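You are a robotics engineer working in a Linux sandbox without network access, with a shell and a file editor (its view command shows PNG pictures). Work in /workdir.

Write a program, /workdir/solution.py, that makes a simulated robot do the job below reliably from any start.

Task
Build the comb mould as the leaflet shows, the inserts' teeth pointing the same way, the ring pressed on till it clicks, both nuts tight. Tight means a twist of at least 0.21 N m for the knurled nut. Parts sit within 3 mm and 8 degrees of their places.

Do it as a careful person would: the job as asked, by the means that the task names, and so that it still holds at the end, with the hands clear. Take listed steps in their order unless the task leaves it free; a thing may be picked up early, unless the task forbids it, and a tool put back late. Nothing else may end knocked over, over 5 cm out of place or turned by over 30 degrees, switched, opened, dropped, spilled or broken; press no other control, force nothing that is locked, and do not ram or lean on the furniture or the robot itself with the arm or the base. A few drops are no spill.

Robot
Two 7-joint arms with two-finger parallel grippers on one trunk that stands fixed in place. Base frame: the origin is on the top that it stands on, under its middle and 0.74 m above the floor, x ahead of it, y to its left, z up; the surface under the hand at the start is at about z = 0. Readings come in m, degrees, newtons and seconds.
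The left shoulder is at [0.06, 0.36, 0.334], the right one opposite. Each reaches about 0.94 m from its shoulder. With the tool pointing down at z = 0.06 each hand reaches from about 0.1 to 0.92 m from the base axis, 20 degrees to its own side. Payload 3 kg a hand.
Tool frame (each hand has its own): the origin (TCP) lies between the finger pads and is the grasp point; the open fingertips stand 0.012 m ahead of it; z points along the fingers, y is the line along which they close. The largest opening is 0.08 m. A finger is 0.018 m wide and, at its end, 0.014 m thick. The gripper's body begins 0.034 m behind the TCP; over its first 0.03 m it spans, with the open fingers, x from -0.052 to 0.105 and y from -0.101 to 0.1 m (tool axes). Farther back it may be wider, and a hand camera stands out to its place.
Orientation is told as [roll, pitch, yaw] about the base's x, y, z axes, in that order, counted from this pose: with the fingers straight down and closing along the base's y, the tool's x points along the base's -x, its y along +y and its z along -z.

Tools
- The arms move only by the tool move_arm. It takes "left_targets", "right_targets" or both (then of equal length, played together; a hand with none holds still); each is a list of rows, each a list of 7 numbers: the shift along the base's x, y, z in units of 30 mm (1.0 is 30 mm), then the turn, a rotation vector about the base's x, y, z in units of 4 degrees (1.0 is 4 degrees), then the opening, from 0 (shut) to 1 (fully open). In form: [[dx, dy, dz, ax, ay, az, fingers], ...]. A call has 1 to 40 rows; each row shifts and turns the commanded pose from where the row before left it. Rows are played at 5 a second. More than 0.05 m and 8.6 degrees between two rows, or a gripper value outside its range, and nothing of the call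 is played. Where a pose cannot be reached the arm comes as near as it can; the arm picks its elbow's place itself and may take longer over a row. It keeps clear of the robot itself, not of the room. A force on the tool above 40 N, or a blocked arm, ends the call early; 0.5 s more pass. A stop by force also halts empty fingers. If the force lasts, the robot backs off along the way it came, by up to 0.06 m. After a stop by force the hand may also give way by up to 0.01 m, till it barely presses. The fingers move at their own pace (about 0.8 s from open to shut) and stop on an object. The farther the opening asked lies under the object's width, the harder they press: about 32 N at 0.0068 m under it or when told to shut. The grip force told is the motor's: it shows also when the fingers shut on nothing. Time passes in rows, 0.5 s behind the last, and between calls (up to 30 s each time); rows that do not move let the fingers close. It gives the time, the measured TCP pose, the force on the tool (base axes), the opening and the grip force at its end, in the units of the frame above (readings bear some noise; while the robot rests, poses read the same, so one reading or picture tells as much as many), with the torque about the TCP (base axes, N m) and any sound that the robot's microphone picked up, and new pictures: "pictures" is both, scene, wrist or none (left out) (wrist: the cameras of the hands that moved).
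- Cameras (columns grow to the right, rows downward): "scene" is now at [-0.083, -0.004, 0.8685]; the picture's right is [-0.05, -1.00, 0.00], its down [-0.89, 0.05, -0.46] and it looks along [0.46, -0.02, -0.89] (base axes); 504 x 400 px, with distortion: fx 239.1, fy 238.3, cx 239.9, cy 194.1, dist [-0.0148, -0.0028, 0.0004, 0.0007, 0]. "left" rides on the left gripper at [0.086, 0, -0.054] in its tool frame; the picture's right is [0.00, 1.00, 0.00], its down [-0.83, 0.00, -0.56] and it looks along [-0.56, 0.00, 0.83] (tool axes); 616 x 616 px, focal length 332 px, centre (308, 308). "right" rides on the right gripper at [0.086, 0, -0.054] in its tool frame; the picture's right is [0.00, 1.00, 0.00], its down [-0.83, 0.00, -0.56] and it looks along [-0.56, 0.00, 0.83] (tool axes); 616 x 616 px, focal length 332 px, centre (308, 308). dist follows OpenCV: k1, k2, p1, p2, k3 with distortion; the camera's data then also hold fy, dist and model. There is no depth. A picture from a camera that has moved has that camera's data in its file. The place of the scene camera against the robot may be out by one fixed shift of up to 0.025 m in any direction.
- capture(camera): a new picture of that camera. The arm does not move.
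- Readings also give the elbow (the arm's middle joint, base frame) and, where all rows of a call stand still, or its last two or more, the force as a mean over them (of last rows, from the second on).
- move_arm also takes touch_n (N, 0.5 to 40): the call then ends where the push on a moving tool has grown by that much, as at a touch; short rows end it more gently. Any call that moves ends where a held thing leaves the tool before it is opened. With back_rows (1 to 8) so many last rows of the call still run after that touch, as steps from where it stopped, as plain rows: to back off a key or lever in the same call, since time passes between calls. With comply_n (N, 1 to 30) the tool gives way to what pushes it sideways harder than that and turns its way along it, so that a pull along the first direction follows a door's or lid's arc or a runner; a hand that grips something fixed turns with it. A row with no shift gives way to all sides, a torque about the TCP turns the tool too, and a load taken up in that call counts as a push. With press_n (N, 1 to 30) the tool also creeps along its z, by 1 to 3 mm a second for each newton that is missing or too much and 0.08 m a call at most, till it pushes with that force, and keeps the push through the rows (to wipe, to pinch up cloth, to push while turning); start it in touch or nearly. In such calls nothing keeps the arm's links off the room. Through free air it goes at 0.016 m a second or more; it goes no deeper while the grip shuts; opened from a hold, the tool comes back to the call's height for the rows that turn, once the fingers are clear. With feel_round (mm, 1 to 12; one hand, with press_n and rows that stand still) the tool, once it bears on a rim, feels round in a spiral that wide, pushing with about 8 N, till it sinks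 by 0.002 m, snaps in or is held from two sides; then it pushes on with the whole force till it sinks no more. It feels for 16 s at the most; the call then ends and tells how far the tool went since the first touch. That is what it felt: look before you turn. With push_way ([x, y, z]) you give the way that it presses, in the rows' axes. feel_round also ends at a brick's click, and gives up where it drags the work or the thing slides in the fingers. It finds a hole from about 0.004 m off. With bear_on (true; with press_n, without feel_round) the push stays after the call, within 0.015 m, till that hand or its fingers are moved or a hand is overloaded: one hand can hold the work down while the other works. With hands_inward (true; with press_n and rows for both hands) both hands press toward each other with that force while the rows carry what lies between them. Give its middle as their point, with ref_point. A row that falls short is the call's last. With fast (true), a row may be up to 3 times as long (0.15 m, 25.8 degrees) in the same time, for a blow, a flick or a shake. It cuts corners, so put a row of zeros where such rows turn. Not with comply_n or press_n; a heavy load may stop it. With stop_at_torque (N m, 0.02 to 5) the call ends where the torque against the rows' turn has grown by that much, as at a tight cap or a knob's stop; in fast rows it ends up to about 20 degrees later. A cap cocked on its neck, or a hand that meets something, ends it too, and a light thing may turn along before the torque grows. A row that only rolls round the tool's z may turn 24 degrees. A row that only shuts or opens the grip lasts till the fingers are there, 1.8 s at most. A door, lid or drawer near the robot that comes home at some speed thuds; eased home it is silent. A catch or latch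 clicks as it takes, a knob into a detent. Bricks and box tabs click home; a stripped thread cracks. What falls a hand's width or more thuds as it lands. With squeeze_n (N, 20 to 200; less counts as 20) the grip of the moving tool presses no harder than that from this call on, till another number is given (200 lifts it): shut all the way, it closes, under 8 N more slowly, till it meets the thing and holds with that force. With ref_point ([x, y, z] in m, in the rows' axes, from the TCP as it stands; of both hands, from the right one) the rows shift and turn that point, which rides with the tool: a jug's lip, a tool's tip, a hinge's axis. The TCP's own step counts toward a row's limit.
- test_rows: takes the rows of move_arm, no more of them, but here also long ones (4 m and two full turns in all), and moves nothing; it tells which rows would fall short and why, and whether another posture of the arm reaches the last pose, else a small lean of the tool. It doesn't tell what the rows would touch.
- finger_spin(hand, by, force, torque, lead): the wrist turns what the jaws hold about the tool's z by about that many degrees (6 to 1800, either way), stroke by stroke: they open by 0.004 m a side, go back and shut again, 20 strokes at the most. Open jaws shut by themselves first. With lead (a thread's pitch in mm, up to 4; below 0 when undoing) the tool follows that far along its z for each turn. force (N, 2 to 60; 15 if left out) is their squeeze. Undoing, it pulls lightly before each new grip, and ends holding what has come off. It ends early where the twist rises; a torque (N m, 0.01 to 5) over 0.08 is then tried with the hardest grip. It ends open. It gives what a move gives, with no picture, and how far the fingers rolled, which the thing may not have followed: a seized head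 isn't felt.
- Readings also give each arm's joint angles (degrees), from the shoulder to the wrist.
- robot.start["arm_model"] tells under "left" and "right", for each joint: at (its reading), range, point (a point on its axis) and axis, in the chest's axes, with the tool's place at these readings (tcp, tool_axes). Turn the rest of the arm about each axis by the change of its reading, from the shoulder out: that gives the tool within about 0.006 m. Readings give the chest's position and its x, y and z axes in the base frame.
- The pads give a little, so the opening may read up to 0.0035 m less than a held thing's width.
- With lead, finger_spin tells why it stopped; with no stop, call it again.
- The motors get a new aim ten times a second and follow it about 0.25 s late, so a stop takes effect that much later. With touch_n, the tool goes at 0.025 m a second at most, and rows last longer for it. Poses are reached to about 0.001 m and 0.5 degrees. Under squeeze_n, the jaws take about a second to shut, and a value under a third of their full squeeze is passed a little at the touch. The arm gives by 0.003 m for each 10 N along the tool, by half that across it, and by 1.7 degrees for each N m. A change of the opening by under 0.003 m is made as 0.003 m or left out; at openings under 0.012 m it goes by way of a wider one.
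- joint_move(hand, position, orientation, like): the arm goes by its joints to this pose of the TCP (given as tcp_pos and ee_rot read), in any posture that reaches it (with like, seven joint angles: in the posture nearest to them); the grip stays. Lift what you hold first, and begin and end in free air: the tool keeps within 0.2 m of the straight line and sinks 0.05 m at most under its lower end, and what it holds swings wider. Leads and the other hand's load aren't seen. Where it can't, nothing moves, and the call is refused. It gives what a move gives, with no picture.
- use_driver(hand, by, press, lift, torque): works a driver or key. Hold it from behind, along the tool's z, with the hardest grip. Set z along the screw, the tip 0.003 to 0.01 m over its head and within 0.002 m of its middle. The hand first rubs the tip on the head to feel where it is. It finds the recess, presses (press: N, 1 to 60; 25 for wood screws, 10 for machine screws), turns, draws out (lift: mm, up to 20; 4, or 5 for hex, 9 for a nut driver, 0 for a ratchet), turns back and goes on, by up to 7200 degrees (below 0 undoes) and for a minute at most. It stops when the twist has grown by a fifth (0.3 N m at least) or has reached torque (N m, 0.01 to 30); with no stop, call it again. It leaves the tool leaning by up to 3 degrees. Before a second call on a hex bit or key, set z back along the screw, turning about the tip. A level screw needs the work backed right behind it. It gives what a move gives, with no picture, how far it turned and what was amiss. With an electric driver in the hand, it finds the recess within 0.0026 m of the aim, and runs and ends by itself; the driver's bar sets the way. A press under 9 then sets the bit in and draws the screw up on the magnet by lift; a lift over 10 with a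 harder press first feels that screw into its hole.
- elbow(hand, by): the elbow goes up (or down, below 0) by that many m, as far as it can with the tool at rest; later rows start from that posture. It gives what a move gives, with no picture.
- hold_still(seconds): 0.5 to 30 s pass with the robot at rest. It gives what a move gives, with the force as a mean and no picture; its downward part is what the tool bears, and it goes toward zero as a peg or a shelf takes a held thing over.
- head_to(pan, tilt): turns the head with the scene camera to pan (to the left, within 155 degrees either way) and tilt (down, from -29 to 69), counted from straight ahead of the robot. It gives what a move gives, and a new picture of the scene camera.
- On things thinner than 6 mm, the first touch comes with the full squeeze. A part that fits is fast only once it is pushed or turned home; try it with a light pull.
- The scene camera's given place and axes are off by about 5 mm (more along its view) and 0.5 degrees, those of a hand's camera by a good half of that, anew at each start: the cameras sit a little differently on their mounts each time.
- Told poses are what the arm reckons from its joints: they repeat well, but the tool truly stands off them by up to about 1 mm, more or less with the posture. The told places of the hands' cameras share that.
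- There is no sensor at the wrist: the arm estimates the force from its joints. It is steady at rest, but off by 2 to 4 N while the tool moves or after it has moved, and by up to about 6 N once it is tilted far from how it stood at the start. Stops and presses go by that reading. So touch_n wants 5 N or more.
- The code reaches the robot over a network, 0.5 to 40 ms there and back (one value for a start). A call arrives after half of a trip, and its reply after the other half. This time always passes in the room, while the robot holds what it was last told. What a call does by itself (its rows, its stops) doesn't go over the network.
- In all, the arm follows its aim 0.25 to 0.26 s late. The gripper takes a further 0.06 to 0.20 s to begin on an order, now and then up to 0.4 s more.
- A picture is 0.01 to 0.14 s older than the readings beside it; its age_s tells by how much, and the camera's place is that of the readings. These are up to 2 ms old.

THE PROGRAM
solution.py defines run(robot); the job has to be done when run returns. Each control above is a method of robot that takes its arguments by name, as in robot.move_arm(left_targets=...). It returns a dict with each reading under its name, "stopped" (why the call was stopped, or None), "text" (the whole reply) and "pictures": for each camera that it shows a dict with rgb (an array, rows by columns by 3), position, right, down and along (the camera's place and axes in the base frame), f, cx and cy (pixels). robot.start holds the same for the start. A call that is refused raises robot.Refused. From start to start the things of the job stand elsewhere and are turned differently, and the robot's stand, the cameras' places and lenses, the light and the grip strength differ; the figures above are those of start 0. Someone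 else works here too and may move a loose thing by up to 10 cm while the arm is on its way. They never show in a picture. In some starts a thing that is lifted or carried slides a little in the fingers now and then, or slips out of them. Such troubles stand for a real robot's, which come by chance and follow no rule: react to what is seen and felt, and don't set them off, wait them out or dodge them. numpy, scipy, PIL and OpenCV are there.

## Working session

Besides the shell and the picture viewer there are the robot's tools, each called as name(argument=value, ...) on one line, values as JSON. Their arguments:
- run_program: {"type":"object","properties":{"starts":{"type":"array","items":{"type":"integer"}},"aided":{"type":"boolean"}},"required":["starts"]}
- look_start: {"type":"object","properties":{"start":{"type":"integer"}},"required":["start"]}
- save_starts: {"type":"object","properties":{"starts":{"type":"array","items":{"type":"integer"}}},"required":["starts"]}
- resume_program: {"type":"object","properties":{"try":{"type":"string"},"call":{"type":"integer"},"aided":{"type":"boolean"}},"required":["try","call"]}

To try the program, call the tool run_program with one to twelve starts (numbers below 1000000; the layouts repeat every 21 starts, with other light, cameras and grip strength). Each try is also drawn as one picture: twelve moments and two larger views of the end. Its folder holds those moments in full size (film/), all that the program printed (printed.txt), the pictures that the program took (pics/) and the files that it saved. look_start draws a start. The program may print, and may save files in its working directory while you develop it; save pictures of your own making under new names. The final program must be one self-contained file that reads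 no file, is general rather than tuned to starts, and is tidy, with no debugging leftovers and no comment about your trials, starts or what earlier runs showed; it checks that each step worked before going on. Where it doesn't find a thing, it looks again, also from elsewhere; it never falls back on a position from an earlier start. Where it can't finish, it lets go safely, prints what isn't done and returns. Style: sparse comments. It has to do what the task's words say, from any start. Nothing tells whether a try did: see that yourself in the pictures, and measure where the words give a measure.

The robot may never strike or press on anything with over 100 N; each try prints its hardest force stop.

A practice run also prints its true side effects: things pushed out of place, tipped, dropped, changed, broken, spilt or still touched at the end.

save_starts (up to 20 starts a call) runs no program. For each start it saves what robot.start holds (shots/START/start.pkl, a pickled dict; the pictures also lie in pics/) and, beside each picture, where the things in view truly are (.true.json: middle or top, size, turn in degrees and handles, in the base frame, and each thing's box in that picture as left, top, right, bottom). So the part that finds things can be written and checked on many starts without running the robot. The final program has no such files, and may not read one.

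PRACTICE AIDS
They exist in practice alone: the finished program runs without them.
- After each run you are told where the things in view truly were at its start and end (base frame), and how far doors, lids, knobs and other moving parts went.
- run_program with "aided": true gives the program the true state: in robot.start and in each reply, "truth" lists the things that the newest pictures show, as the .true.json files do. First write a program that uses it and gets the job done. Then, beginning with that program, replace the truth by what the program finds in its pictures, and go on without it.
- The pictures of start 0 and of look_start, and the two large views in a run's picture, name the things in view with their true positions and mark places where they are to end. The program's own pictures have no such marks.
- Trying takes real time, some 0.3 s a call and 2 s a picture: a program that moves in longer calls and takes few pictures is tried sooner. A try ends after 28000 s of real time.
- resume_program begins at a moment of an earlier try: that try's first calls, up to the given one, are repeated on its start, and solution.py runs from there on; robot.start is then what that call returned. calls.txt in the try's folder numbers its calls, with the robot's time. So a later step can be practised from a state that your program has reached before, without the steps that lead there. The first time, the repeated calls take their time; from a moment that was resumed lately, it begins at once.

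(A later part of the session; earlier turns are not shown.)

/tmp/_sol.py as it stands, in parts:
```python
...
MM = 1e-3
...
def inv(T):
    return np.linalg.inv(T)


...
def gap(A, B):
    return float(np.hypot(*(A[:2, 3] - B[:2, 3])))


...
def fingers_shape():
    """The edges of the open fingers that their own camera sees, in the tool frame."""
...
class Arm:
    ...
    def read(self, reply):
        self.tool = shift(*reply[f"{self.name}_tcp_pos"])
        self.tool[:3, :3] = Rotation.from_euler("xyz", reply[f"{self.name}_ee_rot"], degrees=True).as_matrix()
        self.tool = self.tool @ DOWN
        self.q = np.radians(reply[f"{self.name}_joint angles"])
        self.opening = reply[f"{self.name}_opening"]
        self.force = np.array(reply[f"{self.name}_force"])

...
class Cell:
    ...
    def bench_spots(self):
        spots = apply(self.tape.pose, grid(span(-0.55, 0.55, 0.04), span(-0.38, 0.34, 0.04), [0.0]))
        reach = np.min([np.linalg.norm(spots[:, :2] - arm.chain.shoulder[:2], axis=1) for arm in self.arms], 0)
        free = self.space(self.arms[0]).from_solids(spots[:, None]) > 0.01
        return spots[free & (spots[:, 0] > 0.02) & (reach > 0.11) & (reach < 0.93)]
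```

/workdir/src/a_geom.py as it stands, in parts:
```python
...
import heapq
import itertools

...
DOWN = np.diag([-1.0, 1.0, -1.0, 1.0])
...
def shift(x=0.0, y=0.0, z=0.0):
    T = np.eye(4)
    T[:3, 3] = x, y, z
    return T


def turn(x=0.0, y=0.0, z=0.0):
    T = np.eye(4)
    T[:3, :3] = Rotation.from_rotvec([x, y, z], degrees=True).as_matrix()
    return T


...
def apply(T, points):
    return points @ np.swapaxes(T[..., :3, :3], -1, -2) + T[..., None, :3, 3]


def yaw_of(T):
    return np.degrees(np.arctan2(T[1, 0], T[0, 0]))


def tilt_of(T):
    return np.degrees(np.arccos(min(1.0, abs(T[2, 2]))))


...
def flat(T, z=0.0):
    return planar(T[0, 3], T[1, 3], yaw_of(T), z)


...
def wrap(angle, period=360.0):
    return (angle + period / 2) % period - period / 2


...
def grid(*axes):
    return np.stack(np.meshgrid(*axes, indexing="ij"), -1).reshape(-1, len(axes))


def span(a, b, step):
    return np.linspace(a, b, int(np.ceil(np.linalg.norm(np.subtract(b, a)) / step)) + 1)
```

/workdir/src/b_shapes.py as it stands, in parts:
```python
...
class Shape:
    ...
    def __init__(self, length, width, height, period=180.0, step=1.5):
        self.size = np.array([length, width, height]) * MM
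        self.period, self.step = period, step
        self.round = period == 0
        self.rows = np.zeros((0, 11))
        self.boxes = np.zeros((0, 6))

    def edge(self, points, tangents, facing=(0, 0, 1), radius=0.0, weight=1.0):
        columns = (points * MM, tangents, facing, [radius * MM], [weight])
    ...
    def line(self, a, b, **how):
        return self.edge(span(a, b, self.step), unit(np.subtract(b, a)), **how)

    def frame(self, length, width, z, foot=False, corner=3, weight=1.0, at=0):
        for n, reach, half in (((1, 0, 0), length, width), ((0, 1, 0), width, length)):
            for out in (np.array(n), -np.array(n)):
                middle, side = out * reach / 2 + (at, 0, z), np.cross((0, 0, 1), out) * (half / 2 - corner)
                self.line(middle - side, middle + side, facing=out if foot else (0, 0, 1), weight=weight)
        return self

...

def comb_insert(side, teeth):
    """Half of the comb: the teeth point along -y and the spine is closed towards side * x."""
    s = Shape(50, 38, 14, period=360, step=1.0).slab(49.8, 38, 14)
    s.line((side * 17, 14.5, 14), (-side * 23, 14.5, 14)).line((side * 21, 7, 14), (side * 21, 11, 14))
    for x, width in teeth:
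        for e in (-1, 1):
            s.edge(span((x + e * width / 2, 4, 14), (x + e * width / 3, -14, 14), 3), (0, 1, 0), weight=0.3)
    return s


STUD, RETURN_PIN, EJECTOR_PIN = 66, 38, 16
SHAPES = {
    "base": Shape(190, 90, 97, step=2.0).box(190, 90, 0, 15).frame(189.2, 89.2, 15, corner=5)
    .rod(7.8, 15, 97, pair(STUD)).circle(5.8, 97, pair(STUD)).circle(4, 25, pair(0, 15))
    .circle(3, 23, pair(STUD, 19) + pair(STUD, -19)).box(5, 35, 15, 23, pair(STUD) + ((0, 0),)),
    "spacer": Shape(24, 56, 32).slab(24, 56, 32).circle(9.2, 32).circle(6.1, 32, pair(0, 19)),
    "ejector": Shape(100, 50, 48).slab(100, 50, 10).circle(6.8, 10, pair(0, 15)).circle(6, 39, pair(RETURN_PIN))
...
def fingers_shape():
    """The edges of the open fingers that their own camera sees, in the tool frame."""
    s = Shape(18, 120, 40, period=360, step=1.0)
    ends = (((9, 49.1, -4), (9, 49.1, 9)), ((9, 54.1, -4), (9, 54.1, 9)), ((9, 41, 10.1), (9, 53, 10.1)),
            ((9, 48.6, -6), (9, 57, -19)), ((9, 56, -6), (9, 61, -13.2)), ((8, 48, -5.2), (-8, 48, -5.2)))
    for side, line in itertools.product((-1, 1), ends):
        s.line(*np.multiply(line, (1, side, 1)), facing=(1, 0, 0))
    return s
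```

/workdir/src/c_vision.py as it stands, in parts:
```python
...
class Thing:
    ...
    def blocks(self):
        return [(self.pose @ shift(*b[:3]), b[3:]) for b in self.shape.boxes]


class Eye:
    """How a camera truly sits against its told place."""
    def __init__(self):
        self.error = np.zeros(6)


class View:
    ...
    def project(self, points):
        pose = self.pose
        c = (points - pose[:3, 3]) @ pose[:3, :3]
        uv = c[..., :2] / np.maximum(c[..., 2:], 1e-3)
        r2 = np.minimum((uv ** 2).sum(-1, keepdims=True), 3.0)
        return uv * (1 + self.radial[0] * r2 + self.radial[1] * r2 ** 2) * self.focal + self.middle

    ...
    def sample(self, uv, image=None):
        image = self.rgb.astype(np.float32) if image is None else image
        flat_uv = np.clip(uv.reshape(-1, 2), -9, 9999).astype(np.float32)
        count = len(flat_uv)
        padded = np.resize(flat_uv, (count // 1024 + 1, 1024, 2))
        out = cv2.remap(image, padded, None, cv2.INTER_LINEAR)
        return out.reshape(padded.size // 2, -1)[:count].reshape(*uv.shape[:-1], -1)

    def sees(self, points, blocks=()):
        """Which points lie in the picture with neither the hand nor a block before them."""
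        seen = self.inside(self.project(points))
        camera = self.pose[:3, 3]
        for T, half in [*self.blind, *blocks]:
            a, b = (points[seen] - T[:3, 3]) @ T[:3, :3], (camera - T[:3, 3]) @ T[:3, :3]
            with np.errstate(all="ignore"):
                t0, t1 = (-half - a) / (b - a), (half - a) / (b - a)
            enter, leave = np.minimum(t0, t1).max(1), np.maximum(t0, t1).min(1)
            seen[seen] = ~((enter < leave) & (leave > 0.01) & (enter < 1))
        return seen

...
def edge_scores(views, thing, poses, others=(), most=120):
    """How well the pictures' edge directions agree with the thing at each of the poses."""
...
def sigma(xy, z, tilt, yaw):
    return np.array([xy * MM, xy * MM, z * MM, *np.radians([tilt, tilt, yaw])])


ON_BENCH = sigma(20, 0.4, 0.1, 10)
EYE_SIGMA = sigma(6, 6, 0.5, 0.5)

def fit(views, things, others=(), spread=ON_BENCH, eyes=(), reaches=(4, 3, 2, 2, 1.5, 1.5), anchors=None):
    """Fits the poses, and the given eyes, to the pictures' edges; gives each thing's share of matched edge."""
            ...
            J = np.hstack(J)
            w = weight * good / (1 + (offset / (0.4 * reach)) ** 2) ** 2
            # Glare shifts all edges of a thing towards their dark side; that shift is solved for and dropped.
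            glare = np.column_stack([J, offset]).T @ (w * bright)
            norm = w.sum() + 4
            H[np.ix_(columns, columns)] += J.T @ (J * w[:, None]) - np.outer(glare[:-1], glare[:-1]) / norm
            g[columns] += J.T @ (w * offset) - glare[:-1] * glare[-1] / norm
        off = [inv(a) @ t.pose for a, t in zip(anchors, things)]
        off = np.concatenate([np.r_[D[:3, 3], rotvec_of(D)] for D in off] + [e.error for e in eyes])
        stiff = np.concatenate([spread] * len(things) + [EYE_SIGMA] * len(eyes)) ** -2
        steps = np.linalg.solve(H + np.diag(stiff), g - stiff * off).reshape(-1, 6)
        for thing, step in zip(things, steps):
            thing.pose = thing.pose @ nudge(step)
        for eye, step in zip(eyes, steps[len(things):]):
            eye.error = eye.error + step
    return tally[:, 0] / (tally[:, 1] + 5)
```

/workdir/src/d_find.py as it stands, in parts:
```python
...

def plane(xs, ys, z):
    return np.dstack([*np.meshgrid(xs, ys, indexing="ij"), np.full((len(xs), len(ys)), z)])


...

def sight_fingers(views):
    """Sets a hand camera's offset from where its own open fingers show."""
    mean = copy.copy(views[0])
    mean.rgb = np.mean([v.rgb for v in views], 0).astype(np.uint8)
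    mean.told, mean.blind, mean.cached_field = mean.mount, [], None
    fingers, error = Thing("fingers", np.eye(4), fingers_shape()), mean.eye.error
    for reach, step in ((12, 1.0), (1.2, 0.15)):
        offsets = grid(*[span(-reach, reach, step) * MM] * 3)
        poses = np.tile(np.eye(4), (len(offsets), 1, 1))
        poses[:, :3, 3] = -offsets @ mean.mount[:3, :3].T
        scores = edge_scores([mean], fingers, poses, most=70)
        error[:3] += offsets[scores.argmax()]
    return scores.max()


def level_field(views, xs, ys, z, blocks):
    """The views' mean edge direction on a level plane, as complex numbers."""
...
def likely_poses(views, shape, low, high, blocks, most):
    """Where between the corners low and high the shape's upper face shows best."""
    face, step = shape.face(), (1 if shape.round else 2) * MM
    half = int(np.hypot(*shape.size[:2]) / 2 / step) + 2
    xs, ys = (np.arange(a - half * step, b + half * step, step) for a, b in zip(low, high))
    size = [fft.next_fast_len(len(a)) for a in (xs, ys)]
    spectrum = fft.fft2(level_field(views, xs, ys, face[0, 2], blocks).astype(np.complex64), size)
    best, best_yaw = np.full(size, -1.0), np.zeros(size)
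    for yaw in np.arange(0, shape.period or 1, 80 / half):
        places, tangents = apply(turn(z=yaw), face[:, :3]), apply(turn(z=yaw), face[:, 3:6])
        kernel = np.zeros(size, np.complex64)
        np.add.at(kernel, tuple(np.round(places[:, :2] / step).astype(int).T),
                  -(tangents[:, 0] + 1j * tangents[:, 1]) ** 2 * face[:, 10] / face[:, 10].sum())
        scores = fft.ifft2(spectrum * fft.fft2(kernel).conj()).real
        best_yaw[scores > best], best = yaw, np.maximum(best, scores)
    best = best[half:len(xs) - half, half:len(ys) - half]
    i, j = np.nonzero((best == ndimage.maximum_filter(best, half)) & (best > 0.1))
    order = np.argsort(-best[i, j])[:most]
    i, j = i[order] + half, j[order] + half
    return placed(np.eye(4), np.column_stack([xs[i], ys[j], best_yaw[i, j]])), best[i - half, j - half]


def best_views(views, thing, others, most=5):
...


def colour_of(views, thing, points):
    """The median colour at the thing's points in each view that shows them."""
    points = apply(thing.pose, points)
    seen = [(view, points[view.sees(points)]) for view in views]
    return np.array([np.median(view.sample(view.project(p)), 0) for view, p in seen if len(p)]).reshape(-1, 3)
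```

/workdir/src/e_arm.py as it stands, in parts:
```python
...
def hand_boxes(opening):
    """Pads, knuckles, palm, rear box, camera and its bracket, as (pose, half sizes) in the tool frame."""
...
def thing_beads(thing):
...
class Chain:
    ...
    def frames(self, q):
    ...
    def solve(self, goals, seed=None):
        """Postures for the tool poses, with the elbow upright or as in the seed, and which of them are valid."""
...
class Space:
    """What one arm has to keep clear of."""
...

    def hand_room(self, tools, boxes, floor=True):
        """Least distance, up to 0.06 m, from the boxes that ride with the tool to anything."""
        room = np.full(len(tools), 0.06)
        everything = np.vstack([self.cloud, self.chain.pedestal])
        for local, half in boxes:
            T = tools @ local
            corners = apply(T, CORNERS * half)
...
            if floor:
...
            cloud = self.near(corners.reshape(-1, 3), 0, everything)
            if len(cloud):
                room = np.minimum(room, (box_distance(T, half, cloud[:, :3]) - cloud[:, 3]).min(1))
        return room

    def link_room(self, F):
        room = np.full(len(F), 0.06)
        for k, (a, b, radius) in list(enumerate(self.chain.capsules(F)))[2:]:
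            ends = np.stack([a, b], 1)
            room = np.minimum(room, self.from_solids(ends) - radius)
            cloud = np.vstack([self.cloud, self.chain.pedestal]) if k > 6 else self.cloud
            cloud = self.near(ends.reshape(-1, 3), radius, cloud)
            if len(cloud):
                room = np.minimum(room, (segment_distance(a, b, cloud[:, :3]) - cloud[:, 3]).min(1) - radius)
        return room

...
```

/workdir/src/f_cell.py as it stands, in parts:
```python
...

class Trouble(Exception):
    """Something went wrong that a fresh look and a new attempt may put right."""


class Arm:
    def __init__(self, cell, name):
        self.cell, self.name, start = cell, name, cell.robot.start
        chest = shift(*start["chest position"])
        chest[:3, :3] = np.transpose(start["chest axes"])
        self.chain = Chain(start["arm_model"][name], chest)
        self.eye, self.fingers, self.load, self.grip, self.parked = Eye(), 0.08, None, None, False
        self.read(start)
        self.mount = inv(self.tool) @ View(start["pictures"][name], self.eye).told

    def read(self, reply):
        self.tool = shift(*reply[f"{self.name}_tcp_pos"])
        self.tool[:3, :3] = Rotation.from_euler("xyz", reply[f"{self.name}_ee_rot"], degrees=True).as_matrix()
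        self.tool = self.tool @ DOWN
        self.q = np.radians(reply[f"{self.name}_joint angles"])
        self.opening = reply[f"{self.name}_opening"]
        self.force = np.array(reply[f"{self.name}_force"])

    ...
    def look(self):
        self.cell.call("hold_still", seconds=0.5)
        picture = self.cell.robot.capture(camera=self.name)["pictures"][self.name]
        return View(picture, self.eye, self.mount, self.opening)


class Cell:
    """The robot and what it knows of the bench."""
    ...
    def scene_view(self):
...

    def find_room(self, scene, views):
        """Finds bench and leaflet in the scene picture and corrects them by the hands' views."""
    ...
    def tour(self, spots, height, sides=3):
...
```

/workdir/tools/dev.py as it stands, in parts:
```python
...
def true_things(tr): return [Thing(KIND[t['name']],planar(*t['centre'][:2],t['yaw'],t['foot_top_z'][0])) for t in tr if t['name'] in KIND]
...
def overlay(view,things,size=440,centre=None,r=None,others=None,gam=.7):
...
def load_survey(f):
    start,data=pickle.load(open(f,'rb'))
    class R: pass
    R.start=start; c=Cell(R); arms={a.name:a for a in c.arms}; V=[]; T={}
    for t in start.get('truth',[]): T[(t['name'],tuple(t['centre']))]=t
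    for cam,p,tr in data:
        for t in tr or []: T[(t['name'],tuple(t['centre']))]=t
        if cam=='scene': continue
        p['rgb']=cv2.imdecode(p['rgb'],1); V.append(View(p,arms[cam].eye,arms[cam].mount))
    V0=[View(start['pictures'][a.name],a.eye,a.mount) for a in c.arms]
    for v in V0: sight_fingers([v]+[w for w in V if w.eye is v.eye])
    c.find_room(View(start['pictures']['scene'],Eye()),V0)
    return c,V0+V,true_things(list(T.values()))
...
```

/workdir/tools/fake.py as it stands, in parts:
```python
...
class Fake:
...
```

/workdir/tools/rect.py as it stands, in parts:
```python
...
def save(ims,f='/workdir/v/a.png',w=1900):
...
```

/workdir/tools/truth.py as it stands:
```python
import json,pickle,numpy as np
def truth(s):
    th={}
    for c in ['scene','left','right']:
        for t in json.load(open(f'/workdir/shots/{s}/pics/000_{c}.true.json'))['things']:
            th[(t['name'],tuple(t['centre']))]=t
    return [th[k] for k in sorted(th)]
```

```bash
cd /workdir && python - <<'E'
p='/workdir/src/b_shapes.py'; s=open(p).read()
s=s.replace('''        self.boxes = np.zeros((0, 6))
''','''        self.boxes = np.zeros((0, 6))
        self.grooves = None
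''')
s=s.replace('''(0, 1, 0), weight=0.3)
    return s
''','''(0, 1, 0), weight=0.3)
    x, y, _ = INSERT_FACE.T / MM
    in_tooth = np.any([np.abs(x - middle) < width / 2 for middle, width in teeth], 0) & (y > -15) & (y < 6)
    s.grooves = in_tooth | ((np.abs(y - 10.3) < 4.2) & (side * x < 21))
    return s
''')
s=s.replace('''def comb_insert''','''INSERT_FACE = grid(np.arange(-23.5, 24, 0.7), np.arange(-17.5, 18, 1.4), [14]) * MM


def comb_insert''')
open(p,'w').write(s)

p='/workdir/src/c_vision.py'; s=open(p).read()
s=s.replace('''        self.error = np.zeros(6)
''','''        self.error, self.sighted = np.zeros(6), np.zeros(6)
''')
s=s.replace("EYE_SIGMA = sigma(6, 6, 0.5, 0.5)","EYE_SIGMA = sigma(0.3, 0.3, 0.3, 0.3)").replace("[e.error for e in eyes])","[e.error - e.sighted for e in eyes])")
s=s.replace('''        for T, half in [*self.blind, *blocks]:''','''        for T, half in [*self.blind, *blocks]:''')
open(p,'w').write(s)

p='/workdir/src/d_find.py'; s=open(p).read()
s=s.replace('''    return scores.max()


def level_field''','''    mean.eye.sighted = error.copy()
    return scores.max()


def level_field''')
s=s.replace("best_yaw[i, j]])), best[i - half, j - half]","best_yaw[i, j]]))")
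a=s.index('def colour_of')
s=s[:a]+'''def groove_match(views, kind, pose):
    """How well the dark marks on an insert's face agree with this kind's grooves."""
    points, scores = apply(pose, INSERT_FACE), []
    for view in views:
        seen = view.sees(points)
        if seen.mean() > 0.6:
            light = np.log(view.sample(view.project(points[seen])).sum(1) + 30 + 1e-3 * points[seen, 0])
            scores.append(-np.corrcoef(light, SHAPES[kind].grooves[seen])[0, 1])
    return np.mean(scores or [0.0])


def read_insert(views, pose):
    return max(itertools.product(("brass", "copper"), (pose, pose @ turn(z=180))),
               key=lambda guess: groove_match(views, *guess))


def overlap(a, b):
    """Does the middle of one lie on the other?"""
    return any((np.abs((inv(s.pose) @ t.pose)[:2, 3]) < s.shape.size[:2] / 2 + 0.3 * t.shape.size[:2].min()).all()
               for s, t in ((a, b), (b, a)))


def confirm(views, thing, others, **how):
    """Fits the thing and rates the result; what is truly there gets more than FOUND."""
    match = fit(views, [thing], others, **how)[0]
    return (match + edge_scores(views, thing, thing.pose[None], others)[0]) / 2


def recognise(views, kind, low, high, others, count=1):
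    """The things of this kind that stand between the corners low and high, apart from the others."""
    screens = [b for o in others if o.kind == "leaflet" for b in o.blocks()]
    found = []
    for pose in likely_poses(views, SHAPES[kind], low, high, screens, count + 9):
        thing = Thing(kind, pose)
        near = [] if any(overlap(thing, o) for o in others) else best_views(views, thing, others)
        if near and thing.shape.grooves is not None:
            fit(near, [thing], others, reaches=(4, 3, 2))
            seen_as, thing.pose = read_insert(near, thing.pose)
            near = near if seen_as == kind else []
        if near:
            found.append((confirm(near, thing, others), thing))
    return [thing for rating, thing in sorted(found, key=lambda f: -f[0])[:count] if rating > FOUND]
'''
s=s.replace('''def plane(xs''','''FOUND = 0.5


def plane(xs''')
open(p,'w').write(s)
E
cat > /tmp/r.py <<'E'
import sys; sys.path.insert(0,'tools')
from dev import *
PARTS={"base":1,"top":1,"cavity":1,"ejector":1,"spacer":2,"brass":1,"copper":1,"stand":1,"ring":1,"nut":2,"spring":2,"bush":2,"sprue":1}
for f in ('runs/009_start0','runs/009_start13'):
    c,V,T=load_survey(f+'/survey.pkl'); eyes=[a.eye for a in c.arms]
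    t=time.time(); fit(V,[c.tape,c.leaflet],[c.leaflet],eyes=eyes); print(time.time()-t,[np.r_[e.error[:3]*1e3,np.degrees(e.error[3:])] for e in eyes])
    sp=c.bench_spots(); F=[]
    for k,n in PARTS.items(): F+=recognise(V,k,sp.min(0)[:2],sp.max(0)[:2],F+[c.leaflet],n)
    fit(V,F,F+[c.leaflet],eyes=eyes); print(time.time()-t,[np.r_[e.error[:3]*1e3,np.degrees(e.error[3:])] for e in eyes])
    for th in F:
        n=min(T,key=lambda t:gap(t.pose,th.pose)); W=best_views(V,th,F)
        print(th.kind,n.kind,(th.pose-n.pose)[:3,3]*1e3,round(wrap(yaw_of(th.pose)-yaw_of(n.pose),th.shape.period or 1e-9),1),len(W),np.array([groove_match(W,k,th.pose@turn(z=a)) for k in('brass','copper') for a in (0,180)]) if th.shape.grooves is not None else '')
E
python /tmp/r.py
```

```text
0.4833872318267822 [array([ 1.89, -2.32,  3.24, -0.1 ,  0.1 ,  0.1 ]), array([-3.2 ,  1.34,  1.37, -0.09, -0.3 , -0.27])]
24.862344980239868 [array([ 1.77, -2.36,  3.12, -0.1 ,  0.11,  0.1 ]), array([-3.2 ,  1.27,  1.39, -0.1 , -0.3 , -0.28])]
base base [-0.22 -0.84 -0.48] -0.2 5 
top top [-0.35 -0.95 -0.81] -0.0 5 
cavity cavity [-0.18 -0.03 -0.78] 0.5 5 
ejector ejector [-0.26  0.04 -0.7 ] -0.2 5 
spacer spacer [-0.21 -0.08 -0.73] -0.1 5 
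spacer spacer [ 0.26 -0.58 -1.  ] 0.2 5 
brass brass [-0.06 -0.11 -0.37] 0.4 5 [ 0.89 -0.18  0.33  0.12]
copper copper [ 0.08 -0.45 -0.46] -0.3 4 [ 0.39  0.11  0.85 -0.12]
stand stand [-0.27 -0.44 -0.87] -0.0 5 
ring ring [-0.45 -0.76 -0.45] -0.0 5 
nut nut [-0.65 -0.78 -0.57] 0.0 5 
nut nut [-0.62 -0.39 -0.65] 0.0 5 
spring spring [-0.59 -0.74 -0.31] 0.0 5 
spring spring [-0.37 -0.04 -0.44] 0.0 5 
bush bush [-0.21 -0.11 -0.23] 0.0 5 
bush bush [-0.05 -0.29 -0.34] -0.0 5 
sprue sprue [-0.54 -0.94 -0.48] 0.0 5 
0.45613861083984375 [array([ 1.6 , -2.69,  0.42,  0.05,  0.1 , -0.2 ]), array([ 1.  ,  2.7 , -2.91,  0.03, -0.  , -0.25])]
29.65614128112793 [array([ 1.2 , -2.9 ,  0.6 , -0.04,  0.12, -0.19]), array([ 0.98,  2.55, -3.13,  0.01,  0.  , -0.24])]
base base [-0.47 -0.61 -0.68] 0.2 5 
top top [-0.04 -0.98 -0.89] -0.5 5 
cavity cavity [ 0.37 -0.45 -1.15] -0.4 5 
ejector ejector [-0.24 -0.2  -0.79] -0.2 5 
spacer spacer [ 0.2  -0.56 -0.72] 0.1 5 
spacer spacer [-0.59 -0.64 -1.22] -0.3 5 
brass brass [ 0.01 -0.88 -1.03] 0.2 5 [ 0.81 -0.17  0.44  0.06]
copper copper [ 0.2  -1.06 -0.9 ] 0.4 5 [ 0.5   0.06  0.73 -0.07]
stand stand [-0.28 -0.76 -1.03] 0.1 5 
ring ring [ 0.24 -0.54 -0.46] -0.0 5 
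nut nut [-0.08 -0.83 -0.85] 0.0 5 
nut nut [ 0.24 -0.08 -0.83] -0.0 5 
spring spring [-0.63 -0.6  -0.58] -0.0 5 
spring spring [-0.31 -0.93 -0.76] 0.0 5 
bush bush [-0.12 -0.21 -0.58] -0.0 5 
bush bush [-0.45 -1.14 -0.59] 0.0 5 
sprue sprue [-0.42 -0.41 -0.4 ] -0.0 5 
```

```bash
cd /workdir && cat > /tmp/r.py <<'E'
import sys; sys.path.insert(0,'tools')
from dev import *
import _sol
_sol.EYE_SIGMA=sigma(6,6,.5,.5)
sets=[]
for f in ('runs/009_start0','runs/009_start13'):
    c,V,T=load_survey(f+'/survey.pkl'); eyes=[a.eye for a in c.arms]
    for e in eyes:
        W=[v for v in V if v.eye is e]; TT=[copy.copy(t) for t in T+[c.tape]]
        fit(W,TT,T+[c.leaflet],eyes=[e],spread=sigma(20,3,.3,10)); print(np.r_[e.error[:3]*1e3,np.degrees(e.error[3:])],np.mean([t.pose[2,3] for t in TT])*1e3); sets.append(W)
V,T=pickle.load(open('/tmp/close2.pkl','rb'))
for W in (V[:17],V[17:]):
    e=W[0].eye; e.sighted=np.zeros(6); TT=[copy.copy(t) for t in T]; fit(W,TT,T,eyes=[e],spread=sigma(20,3,.3,10)); print(np.r_[e.error[:3]*1e3,np.degrees(e.error[3:])],np.mean([t.pose[2,3] for t in TT])*1e3); sets.append(W)
ims=[]
for W in sets:
    m=copy.copy(W[0]); m.rgb=np.mean([v.rgb for v in W],0).astype('u1'); m.told,m.blind,m.cached_field=m.mount,[],None
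    f=Thing('f',np.eye(4),fingers_shape()); q=fit([m],[f],spread=sigma(3,3,.01,.01)); print(q,f.pose[:3,3]*1e3, m.mount[:3,3]*1e3)
ims.append(overlay(m,[f],1200,others=[]))
save([ims[0][350:850]])
E
python /tmp/r.py
```

```text
[ 1.77 -1.94  2.56 -0.09  0.11  0.12] 0.09731794945078431
[-3.22  1.51  0.98 -0.11 -0.29 -0.28] 0.025220049636012706
[ 1.9  -2.72  0.15 -0.1  -0.06 -0.25] -0.013117768478985948
[ 0.88  3.17 -3.89  0.02  0.02 -0.24] 0.17902905715803247
[-0.23  0.14  8.07  0.02  0.15 -0.18] 0.42529032557812446
[-0.15  0.42 -1.45 -0.17 -0.11 -0.13] 0.4348646986602469
[0.67] [-0.05 -0.44 -1.06] [ 86.2   -0.3  -54.95]
[0.86] [ 0.27  0.16 -0.7 ] [ 86.2   0.3 -54.5]
[0.73] [ 0.47  0.82 -0.74] [ 86.2   0.2 -54.8]
[0.73] [ 0.21 -0.38 -1.23] [ 86.1  -0.3 -54.6]
[0.91] [-0.12  0.12 -0.56] [ 86.   0. -54.]
[0.21] [-0.3   0.35  0.08] [ 86.   0. -54.]
```

View /workdir/v/a.png

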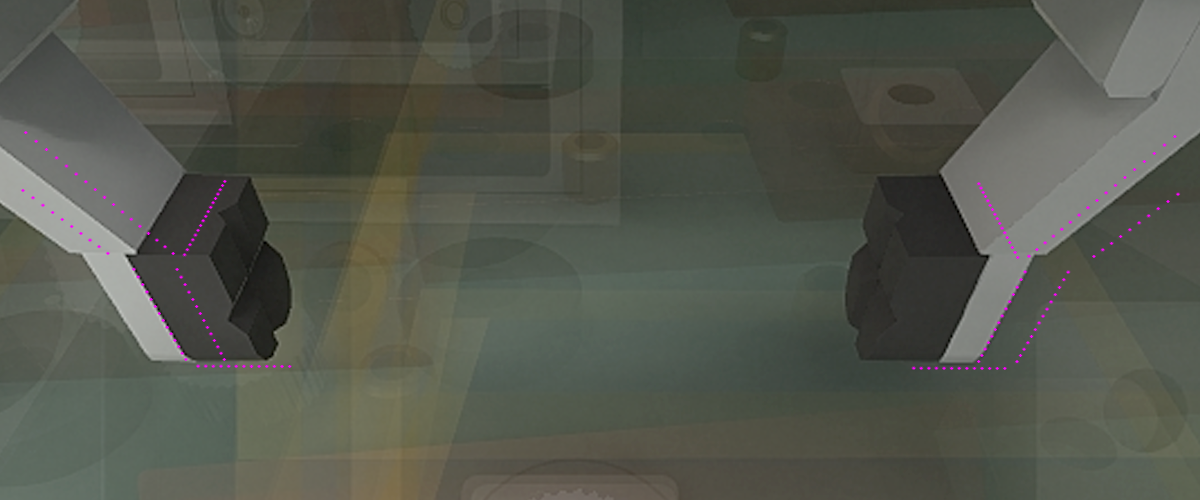

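```bash
cd /workdir && python - <<'E'
p='/workdir/src/b_shapes.py'; s=open(p).read()
s=s.replace("s.line(*np.multiply(line, (1, side, 1)), facing=(1, 0, 0))","s.line(*np.multiply(line, (1, side, 1)) - (0, 0, 0.8), facing=(1, 0, 0))")
open(p,'w').write(s)
p='/workdir/src/d_find.py'; s=open(p).read()
a=s.index('def sight_fingers'); b=s.index('def level_field')
s=s[:a]+'''def finger_offset(views):
    """Where a hand's open fingers show, against where they should, in the tool frame."""
    mean = copy.copy(views[0])
    mean.rgb = np.mean([v.rgb for v in views], 0).astype(np.uint8)
    mean.told, mean.blind, mean.cached_field = mean.mount, [], None
    fingers = Thing("fingers", np.eye(4), fingers_shape())
    for reach, step in ((12, 1.0), (1.2, 0.15)):
        offsets = grid(*[span(-reach, reach, step) * MM] * 3)
        poses = np.tile(fingers.pose, (len(offsets), 1, 1))
        poses[:, :3, 3] += offsets
        fingers.pose = poses[edge_scores([mean], fingers, poses, most=70).argmax()]
    return fingers.pose[:3, 3]


'''+s[b:]
open(p,'w').write(s)

p='/workdir/src/c_vision.py'; s=open(p).read()
s=s.replace('''np.zeros(6), np.zeros(6)
''','''np.zeros(6), np.zeros(6)

    def sight(self, views):
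        self.error[:3] -= finger_offset(views) @ views[0].mount[:3, :3]
        self.sighted = self.error.copy()
''')
open(p,'w').write(s)

p='/workdir/src/f_cell.py'; s=open(p).read()
s=s.replace('''        self.read(start)
        self.mount =''','''        self.bias = np.eye(4)
        self.read(start)
        self.mount =''')
s=s.replace("self.tool = self.tool @ DOWN\n","self.tool = self.tool @ DOWN @ self.bias\n")
s=s.replace('''        return View(picture, self.eye, self.mount, self.opening)
''','''        view = View(picture, self.eye, self.mount, self.opening)
        self.bias, self.tool = self.bias @ inv(self.tool) @ view.tool, view.tool
        return view
''')
s+='''
    def obstacles(self):
        return self.things + [self.leaflet]

    def survey(self):
        """Looks the bench over, calibrates the hand cameras and finds the parts."""
        pictures = self.robot.start["pictures"]
        first = [View(pictures[arm.name], arm.eye, arm.mount) for arm in self.arms]
        for view in first:
            view.eye.sight([view])
        self.find_room(View(pictures["scene"], Eye()), first)
        spots = self.bench_spots()
        views = first + self.tour(spots, 0.24)
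        eyes = [arm.eye for arm in self.arms]
        for eye in eyes:
            eye.sight([v for v in views if v.eye is eye])
        fit(views, [self.tape, self.leaflet], [self.leaflet], eyes=eyes)
        for kind, count in PARTS.items():
            self.things += recognise(views, kind, spots.min(0)[:2], spots.max(0)[:2], self.obstacles(), count)
        for thing in self.things:
            thing.pose = flat(thing.pose)
        fit(views, self.things + [self.tape], self.obstacles(), eyes=eyes)
        for arm in self.arms:
            arm.mount = shift(*-finger_offset([v for v in views if v.eye is arm.eye])) @ arm.mount
        self.surveyed = True
'''
s=s.replace('''class Trouble''','''PARTS = {"base": 1, "top": 1, "cavity": 1, "ejector": 1, "spacer": 2, "brass": 1, "copper": 1, "stand": 1,
         "ring": 1, "nut": 2, "spring": 2, "bush": 2, "sprue": 1}


class Trouble''')
open(p,'w').write(s)
p='/workdir/tools/dev.py'; s=open(p).read()
s=s.replace("sight_fingers([v]+[w for w in V if w.eye is v.eye])","v.eye.sight([v]+[w for w in V if w.eye is v.eye])")
open(p,'w').write(s)
p='/workdir/src/e_arm.py'; s=open(p).read()
print(s[s.index('    def hand_room'):s.index('    def link_room')])
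E
cat > src/g_plan.py <<'E'


# ---------------------------------------------------------------- choosing grasps

# In mm: widths to close on (along y, along x), fingertips over the foot, shifts along the pads.
GRIPS = {
    "spacer": ((56, 24), 17, (0, 13)), "ejector": ((50,), 3, (0, 10)), "spring": ((15.5,), 11, (0,)),
    "cavity": ((56,), 3, (0,)), "brass": ((38,), 8, (0,)), "copper": ((38,), 8, (0,)), "bush": ((16,), 3, (0,)),
    "top": ((56,), 4, (0,)), "sprue": ((22,), 11, (0,)), "ring": ((42,), 2.5, (0,)), "nut": ((30,), 5, (0,)),
}
HOVER, FINGER_GAP, LET_GO = 0.045, 0.012, 0.006

Grasp = namedtuple("Grasp", "tool width cost")
Plan = namedtuple("Plan", "cost arm grasp q target drop")


def grasps_for(thing, fetching):
    """Tool poses in the thing's frame; for fetching they may lean further and lie off its middle."""
    widths, tips, offsets = GRIPS[thing.kind]
    size = thing.shape.size / MM
    tilts = (0, 15, 25, 35) if fetching else (0, 28) if thing.kind == "spacer" else (0,)
    sides = [(yaw + 90 * k, width, size[k]) for k, width in enumerate(widths) for yaw in (0, 180)]
    if thing.shape.round:
        sides = [(yaw, widths[0], 0) for yaw in range(0, 360, 15)]
    elif fetching:
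        sides = [(yaw + 90 * k, size[1 - k], size[k]) for k in (0, 1) for yaw in (0, 180) if size[1 - k] < 60]
        tips, offsets = min(tips, size[2] - 11), (0, 10, 20, 30)
    grasps = []
    for (yaw, width, length), tilt, offset in itertools.product(sides, {*tilts, *np.negative(tilts)},
                                                                {*offsets, *np.negative(offsets)}):
        if abs(offset) <= max(length / 2 - 12, 0):
            height = tips + 12 * np.cos(np.radians(tilt)) + 9 * abs(np.sin(np.radians(tilt)))
            tool = turn(z=yaw) @ shift(offset * MM, 0, height * MM) @ turn(y=tilt) @ DOWN
            grasps.append(Grasp(tool, width * MM, abs(tilt) / 40 + abs(offset) / 40))
    return grasps


def raised(poses, heights):
    return np.array([shift(z=h) for h in heights])[:, None] @ poses


def arm_costs(space, tools, rise):
    """Postures for the tool poses raised by rise, and how awkward it is to go down from there."""
    q, valid = space.chain.solve(raised(tools, (rise, 0.0)).reshape(-1, 4, 4))
    q, valid = q.reshape(2, -1, 7), valid.reshape(2, -1).all(0)
    valid &= np.abs(q[0] - q[1]).max(1) < 1.2
    cost = np.full(len(tools), np.inf)
    for k in np.flatnonzero(valid):
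        room = space.link_room(space.chain.frames(q[:, k])).min()
        play = np.minimum(q[:, k] - space.chain.low, space.chain.high - q[:, k]).min()
        if room > 0.003:
            cost[k] = 0.015 / room + 0.03 / (play + 0.03)
    return q[0], cost


def hand_rooms(space, tools, opening, heights):
    """The hand's room at each height over each tool pose; only the pads may come close to the bench."""
    boxes = hand_boxes(opening)
    return np.array([np.minimum(space.hand_room(poses, boxes[:2], floor=False), space.hand_room(poses, boxes[2:]))
                     for poses in raised(tools[None], heights)[:, 0][None]][0]) if False else np.array(
        [np.minimum(space.hand_room(poses, boxes[:2], floor=False), space.hand_room(poses, boxes[2:]))
         for poses in raised(tools, heights)])


def pick_options(cell, arm, thing, grasps):
    """Hover postures and costs for taking the thing with each of the grasps."""
    space = cell.space(arm, but=[thing], other_parked=True)
    tools = thing.pose @ np.array([g.tool for g in grasps])
    q, cost = arm_costs(space, tools, HOVER)
    own = Space(arm.chain, space.solids, thing_beads(thing), 0.0)
    for k in np.flatnonzero(np.isfinite(cost)):
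        opening = grasps[k].width + FINGER_GAP
        room = hand_rooms(space, tools[k:k + 1], opening, span(0, HOVER, 0.015)).min()
        fits = own.hand_room(tools[k:k + 1], hand_boxes(opening)[2:])[0] > MM
        cost[k] += grasps[k].cost + 0.008 / room if fits and room > 0.002 else np.inf
    return q, cost


def put_options(cell, arm, thing, grasps, target, rise, most_drop):
    """Costs for setting the thing down at the target, and how far above it the hand has to let go."""
    space = cell.space(arm, but=[thing], other_parked=True)
    tools = target @ np.array([g.tool for g in grasps])
    _, cost = arm_costs(space, tools, rise)
    heights, drops = np.r_[np.arange(0, most_drop + 1e-4, 0.002), span(most_drop, rise, 0.012)], np.zeros(len(tools))
    for k in np.flatnonzero(np.isfinite(cost)):
        room = hand_rooms(space, tools[k:k + 1], grasps[k].width + LET_GO, heights)[:, 0]
        room = np.minimum.accumulate(room[::-1])[::-1]
        costs = np.where((room > 1.4 * MM) & (heights <= most_drop), 0.004 / np.maximum(room, MM) + heights / 0.01, np.inf)
        cost[k], drops[k] = cost[k] + costs.min(), heights[costs.argmin()]
    return cost, drops


def best_plan(cell, thing, targets, rise, most_drop, fetching=False, arms=None):
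    """The cheapest way to take the thing with one hand and set it down at one of the targets."""
    grasps, best = grasps_for(thing, fetching), None
    for arm in arms or cell.arms:
        q, pick_cost = pick_options(cell, arm, thing, grasps)
        good = [k for k in np.argsort(pick_cost)[:24] if np.isfinite(pick_cost[k])]
        for target in targets if good else ():
            put_cost, drops = put_options(cell, arm, thing, [grasps[k] for k in good], target, rise, most_drop)
            costs = pick_cost[good] + put_cost + 0.2 * arm.parked
            k = costs.argmin()
            if costs[k] < (best.cost if best else np.inf):
                best = Plan(costs[k], arm, grasps[good[k]], q[good[k]], target, drops[k])
    return best
E
python - <<'E'
p='/workdir/src/g_plan.py'; s=open(p).read()
a=s.index("    return np.array([np.minimum(space.hand_room(poses"); b=s.index("def pick_options")
s=s[:a]+'''    return np.minimum(space.hand_room(poses, boxes[:2], floor=False), space.hand_room(poses, boxes[2:]))


'''+s[b:]
s=s.replace('''def hand_rooms(space, tools, opening, heights):
    """The hand's room at each height over each tool pose; only the pads may come close to the bench."""
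    boxes = hand_boxes(opening)
''','''def hand_rooms(space, tool, opening, heights):
    """The hand's room at each height over the tool pose; only the pads may come close to the bench."""
    boxes, poses = hand_boxes(opening), raised(tool, heights)[:, 0]
''')
s=s.replace("hand_rooms(space, tools[k:k + 1], opening,","hand_rooms(space, tools[k], opening,").replace("hand_rooms(space, tools[k:k + 1], grasps[k].width + LET_GO, heights)[:, 0]","hand_rooms(space, tools[k], grasps[k].width + LET_GO, heights)")
open(p,'w').write(s)
E
sed -i 's/^import itertools/import itertools\nfrom collections import namedtuple/' src/a_geom.py
cat > tools/t_plan.py <<'E'
from fake import *
SEQ=[("spacer",-66,15,97,18),("spacer",66,15,97,18),("ejector",0,15,47,6),("spring",-38,25,63,18),("spring",38,25,63,18),("cavity",0,47,97,0),("brass",-25,57,63,0),("copper",25,57,63,0),("bush",-66,63,97,0),("bush",66,63,97,0),("top",0,63,97,0),("sprue",0,74,83,0),("ring",0,83,97,0),("nut",-66,83,97,0),("nut",66,83,97,0)]
def setup(s):
    r=Fake(s); c=Cell(r); V=[View(r.start['pictures'][a.name],a.eye,a.mount) for a in c.arms]
    for v in V: v.eye.sight([v])
    c.find_room(c.scene_view(),V); c.things=true_things(truth(s)); c.surveyed=True
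    return c
if __name__=='__main__':
  for s in map(int,sys.argv[1:]):
    c=setup(s); base=[t for t in c.things if t.kind=='base'][0]; out='';t0=time.time()
    for k,x,z,e,d in SEQ:
        T=[t for t in c.things if t.kind==k and not t.seated]; seat=base.pose@shift(x*MM,0,z*MM)
        if not T: th=Thing(k,seat); c.things.append(th); th.seated=True; continue
        th=T[0]; per=th.shape.period or 30
        targets=[seat@turn(z=a) for a in np.arange(0,360,per)]
        p=best_plan(c,th,targets,(e-z+15)*MM,d*MM)
        if p: out+=' %s:%s%.1f'%(k[:4],p.arm.name[0],p.cost)+('t%d'%tilt_of(p.grasp.tool) if tilt_of(p.grasp.tool)>1 else '')+('d%d'%(p.drop*1e3) if p.drop else '')
        else:
            g=grasps_for(th,True); cs=[(pick_options(c,a,th,g)[1],a.name[0]) for a in c.arms]; cs,n=min(cs,key=lambda x:x[0].min())
            out+=' [%s %s FETCH %s%.1f t%d]'%(k[:4],th.pose[:2,3],n,cs.min(),tilt_of(g[cs.argmin()].tool))
        th.pose=seat; th.seated=True
    print(s,out,round(time.time()-t0))
E
cd tools && (python t_plan.py 0 1 2 3 4 5 6 7 8 9 10 > /tmp/p1.txt & python t_plan.py 11 12 13 14 15 16 17 18 19 20 > /tmp/p2.txt; wait; cat /tmp/p1.txt /tmp/p2.txt)
```

```text
    def hand_room(self, tools, boxes, floor=True):
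        """Least distance, up to 0.06 m, from the boxes that ride with the tool to anything."""
        room = np.full(len(tools), 0.06)
        everything = np.vstack([self.cloud, self.chain.pedestal])
        for local, half in boxes:
            T = tools @ local
            corners = apply(T, CORNERS * half)
            room = np.minimum(room, self.from_solids(corners))
            if floor:
                room = np.minimum(room, corners[..., 2].min(1) - self.floor)
            cloud = self.near(corners.reshape(-1, 3), 0, everything)
            if len(cloud):
                room = np.minimum(room, (box_distance(T, half, cloud[:, :3]) - cloud[:, 3]).min(1))
        return room


0  spac:r3.0t27 spac:l2.8t27 ejec:l2.0d2 spri:r3.7d18 [cavi [0.3  0.12] FETCH linf t0] bras:l2.9 [copp [0.14 0.2 ] FETCH linf t0] bush:r2.3 [top [0.74 0.26] FETCH l2.4 t34] spru:r2.8 [ring [ 0.86 -0.05] FETCH r1.4 t24] nut:l1.7 [nut [0.82 0.05] FETCH l1.2 t15] 11
1  spac:r3.1t27 spac:l3.0t27 ejec:l2.4d2 spri:r3.6d18 spri:l3.7d18 cavi:r1.3 bras:l2.9 copp:l2.9 bush:r4.9 bush:l2.3 [top [0.81 0.3 ] FETCH linf t0] [spru [0.85 0.  ] FETCH r1.5 t34] [ring [0.84 0.1 ] FETCH l1.2 t15] nut:r1.7 nut:r1.7 15
2  spac:l3.1t27 ejec:r2.0d2 [spri [0.37 0.38] FETCH r1.4 t15] spri:r4.2d18 cavi:l1.3 [bras [0.35 0.44] FETCH l1.3 t15] copp:r3.8 bush:r2.3 bush:r2.3 top:r1.7 spru:l2.9 ring:r2.6 nut:r1.8 nut:r1.7 14
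3  spac:r2.8t27 spac:r4.8t27d18 ejec:l5.3d4 spri:l3.6d18 spri:r3.7d18 cavi:r1.4 bras:l2.9 [copp [0.07 0.09] FETCH r2.6 t24] bush:r2.3 bush:r2.4 [top [0.8  0.28] FETCH l3.4 t15] spru:r3.7 [ring [ 0.84 -0.18] FETCH r1.1 t15] nut:r1.7 nut:l1.7 14
4  spac:r3.7t27 spac:l2.8t27 ejec:r2.0d2 spri:r3.7d18 cavi:r1.5 bras:r3.0 copp:r3.4 bush:r2.3 bush:r2.4 [top [0.76 0.11] FETCH l0.7 t0] [spru [0.78 0.21] FETCH l1.1 t15] ring:r2.6 nut:r1.7 nut:r1.7 12
5  [spac [0.17 0.23] FETCH r5.0 t15] spac:l4.2t27 ejec:l2.1d2 spri:l3.7d18 spri:r3.7d18 cavi:r1.3 [bras [ 0.52 -0.07] FETCH r0.8 t0] [copp [ 0.08 -0.1 ] FETCH l2.6 t24] bush:r2.3 bush:r2.3 top:l1.9 spru:r2.9 ring:r2.6 nut:r1.7 nut:r1.7 21
6  spac:r2.8t27 spac:l2.9t27 ejec:l2.1d2 spri:r3.7d18 cavi:l2.2 [bras [0.24 0.33] FETCH r1.5 t24] copp:l3.1 bush:r2.3 top:l1.8 spru:r2.9 ring:l2.9 nut:r2.1 [nut [ 0.4  -0.25] FETCH l1.5 t15] 9
7  spac:l2.9t27 spac:l2.8t27 ejec:r3.1d2 cavi:r2.2 bras:l2.9 copp:l2.9 bush:l2.3 [bush [0.9  0.23] FETCH linf t0] top:r1.7 spru:l3.0 [ring [ 0.82 -0.03] FETCH r1.1 t15] nut:r1.7 [nut [ 0.9  -0.11] FETCH r1.7 t34] 7
8  spac:l4.4t27 spac:r2.8t27 ejec:r2.0d2 [spri [0.11 0.06] FETCH r1.5 t24] [spri [ 0.15 -0.07] FETCH l1.0 t15] [cavi [0.31 0.16] FETCH linf t0] bras:r2.9 copp:l3.4 bush:l2.3 bush:r3.4 top:r1.7 [spru [ 0.87 -0.02] FETCH r1.7 t34] ring:r2.9 nut:r1.9 [nut [0.72 0.25] FETCH l1.5 t24] 8
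9  spac:r2.9t27 spac:l2.8t27 ejec:r2.0d2 [spri [0.11 0.05] FETCH r2.0 t34] spri:l3.6d18 cavi:r1.8 bras:l2.9 copp:r3.2 bush:l2.3 [bush [ 0.87 -0.05] FETCH r2.2 t34] [top [0.85 0.15] FETCH l1.2 t15] [spru [ 0.79 -0.03] FETCH r1.0 t15] [ring [ 0.84 -0.11] FETCH r1.1 t15] nut:r1.7 nut:r1.7 12
10  spac:l4.4t27d18 spac:r2.9t27 ejec:r2.0d2 spri:r3.8d18 spri:r3.8d18 cavi:l1.8 [bras [0.34 0.4 ] FETCH r1.1 t15] copp:l3.1 [bush [ 0.34 -0.25] FETCH l1.4 t15] bush:r2.3 top:l2.3 spru:r3.0 [ring [ 0.15 -0.28] FETCH l2.7 t24] nut:r2.1 nut:r1.8 12
11  spac:r3.2t27 spac:l2.8t27 ejec:l2.0d2 spri:r3.6d18 cavi:r3.1 bras:l2.9 copp:r2.9 [bush [0.83 0.03] FETCH l1.4 t15] [bush [0.9  0.13] FETCH l3.1 t35] top:r1.8 spru:l2.9 ring:r2.6 nut:l1.7 nut:r2.7 11
12  spac:r5.5t27d18 spac:l2.9t27 ejec:l2.5d2 spri:l3.8d18 spri:r3.7d18 cavi:l2.3 bras:l3.4 [copp [0.41 0.65] FETCH l0.7 t0] top:r1.7 spru:r2.8 ring:l3.0 nut:r1.7 nut:r1.7 12
13  [spac [0.09 0.06] FETCH r1.9 t34] spac:l4.2t27 ejec:l2.0d2 spri:r4.0d18 spri:r3.8d18 cavi:r1.3 [bras [0.12 0.13] FETCH r1.2 t15] copp:r3.1 bush:l2.3 bush:l2.3 top:r1.8 spru:r3.0 ring:r2.7 nut:r1.9 nut:r1.7 14
14  spac:r3.4t27 spac:l3.0t27 ejec:l2.0d2 [cavi [0.19 0.16] FETCH r3.4 t24] [bras [ 0.1  -0.02] FETCH linf t0] copp:l3.3 bush:r2.6 [bush [ 0.81 -0.02] FETCH r1.1 t14] top:l1.8 spru:r2.8 ring:l2.7 nut:r1.7 nut:l1.7 10
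15  spac:l2.8t27 spac:l3.0t27 ejec:r2.3d2 spri:l3.9d18 spri:l3.7d18 [cavi [0.55 0.36] FETCH linf t0] copp:l3.1 top:r1.7 spru:l2.9 ring:r2.6 nut:l1.8 nut:r1.7 13
16  spac:l3.5t27 spac:l2.9t27 ejec:r2.0d2 spri:r3.7d18 spri:r3.7d18 cavi:l2.3 [bras [0.2  0.33] FETCH r2.5 t34] copp:r2.9 top:l1.9 spru:r3.2 ring:l2.8 [nut [ 0.12 -0.22] FETCH l1.1 t15] [nut [0.12 0.04] FETCH r3.1 t24] 10
17  spac:l3.2t27 spac:r4.7t27d18 [ejec [ 0.11 -0.2 ] FETCH l2.1 t0] spri:r3.7d18 spri:l3.7d18 cavi:r3.0 bras:l6.7 [copp [0.42 0.07] FETCH r0.7 t0] bush:r2.3 [bush [0.84 0.05] FETCH l1.4 t24] top:l2.2 spru:r3.0 ring:l2.6 nut:r1.7 nut:l1.8 17
18  spac:r2.9t27 spac:l2.9t27 ejec:r2.1d2 spri:l3.7d18 spri:l3.6d18 [cavi [0.21 0.15] FETCH r2.4 t15] bras:l3.0 [copp [0.38 0.14] FETCH r0.9 t0] bush:l4.6 bush:r2.3 top:l1.7 spru:l2.9 [ring [0.88 0.24] FETCH l1.7 t24] nut:l1.9 [nut [ 0.87 -0.1 ] FETCH r1.3 t24] 13
19  spac:r4.4t27d18 spac:l2.8t27 ejec:l2.0d2 spri:r3.7d18 spri:r3.7d18 cavi:l1.2 bras:r3.0 [copp [0.27 0.17] FETCH r0.9 t0] bush:r2.6 [top [0.85 0.2 ] FETCH l1.7 t0] spru:r2.8 ring:r2.6 nut:l1.7 nut:l1.7 17
20  spac:l3.9t27 spac:l2.9t27 ejec:l2.0d2 spri:l3.6d18 cavi:r2.0 [bras [0.46 0.14] FETCH r2.3 t15] copp:l2.9 [bush [0.85 0.03] FETCH l2.2 t24] top:l2.8 spru:r3.3 ring:r2.6 nut:l2.4 nut:r1.7 10
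```

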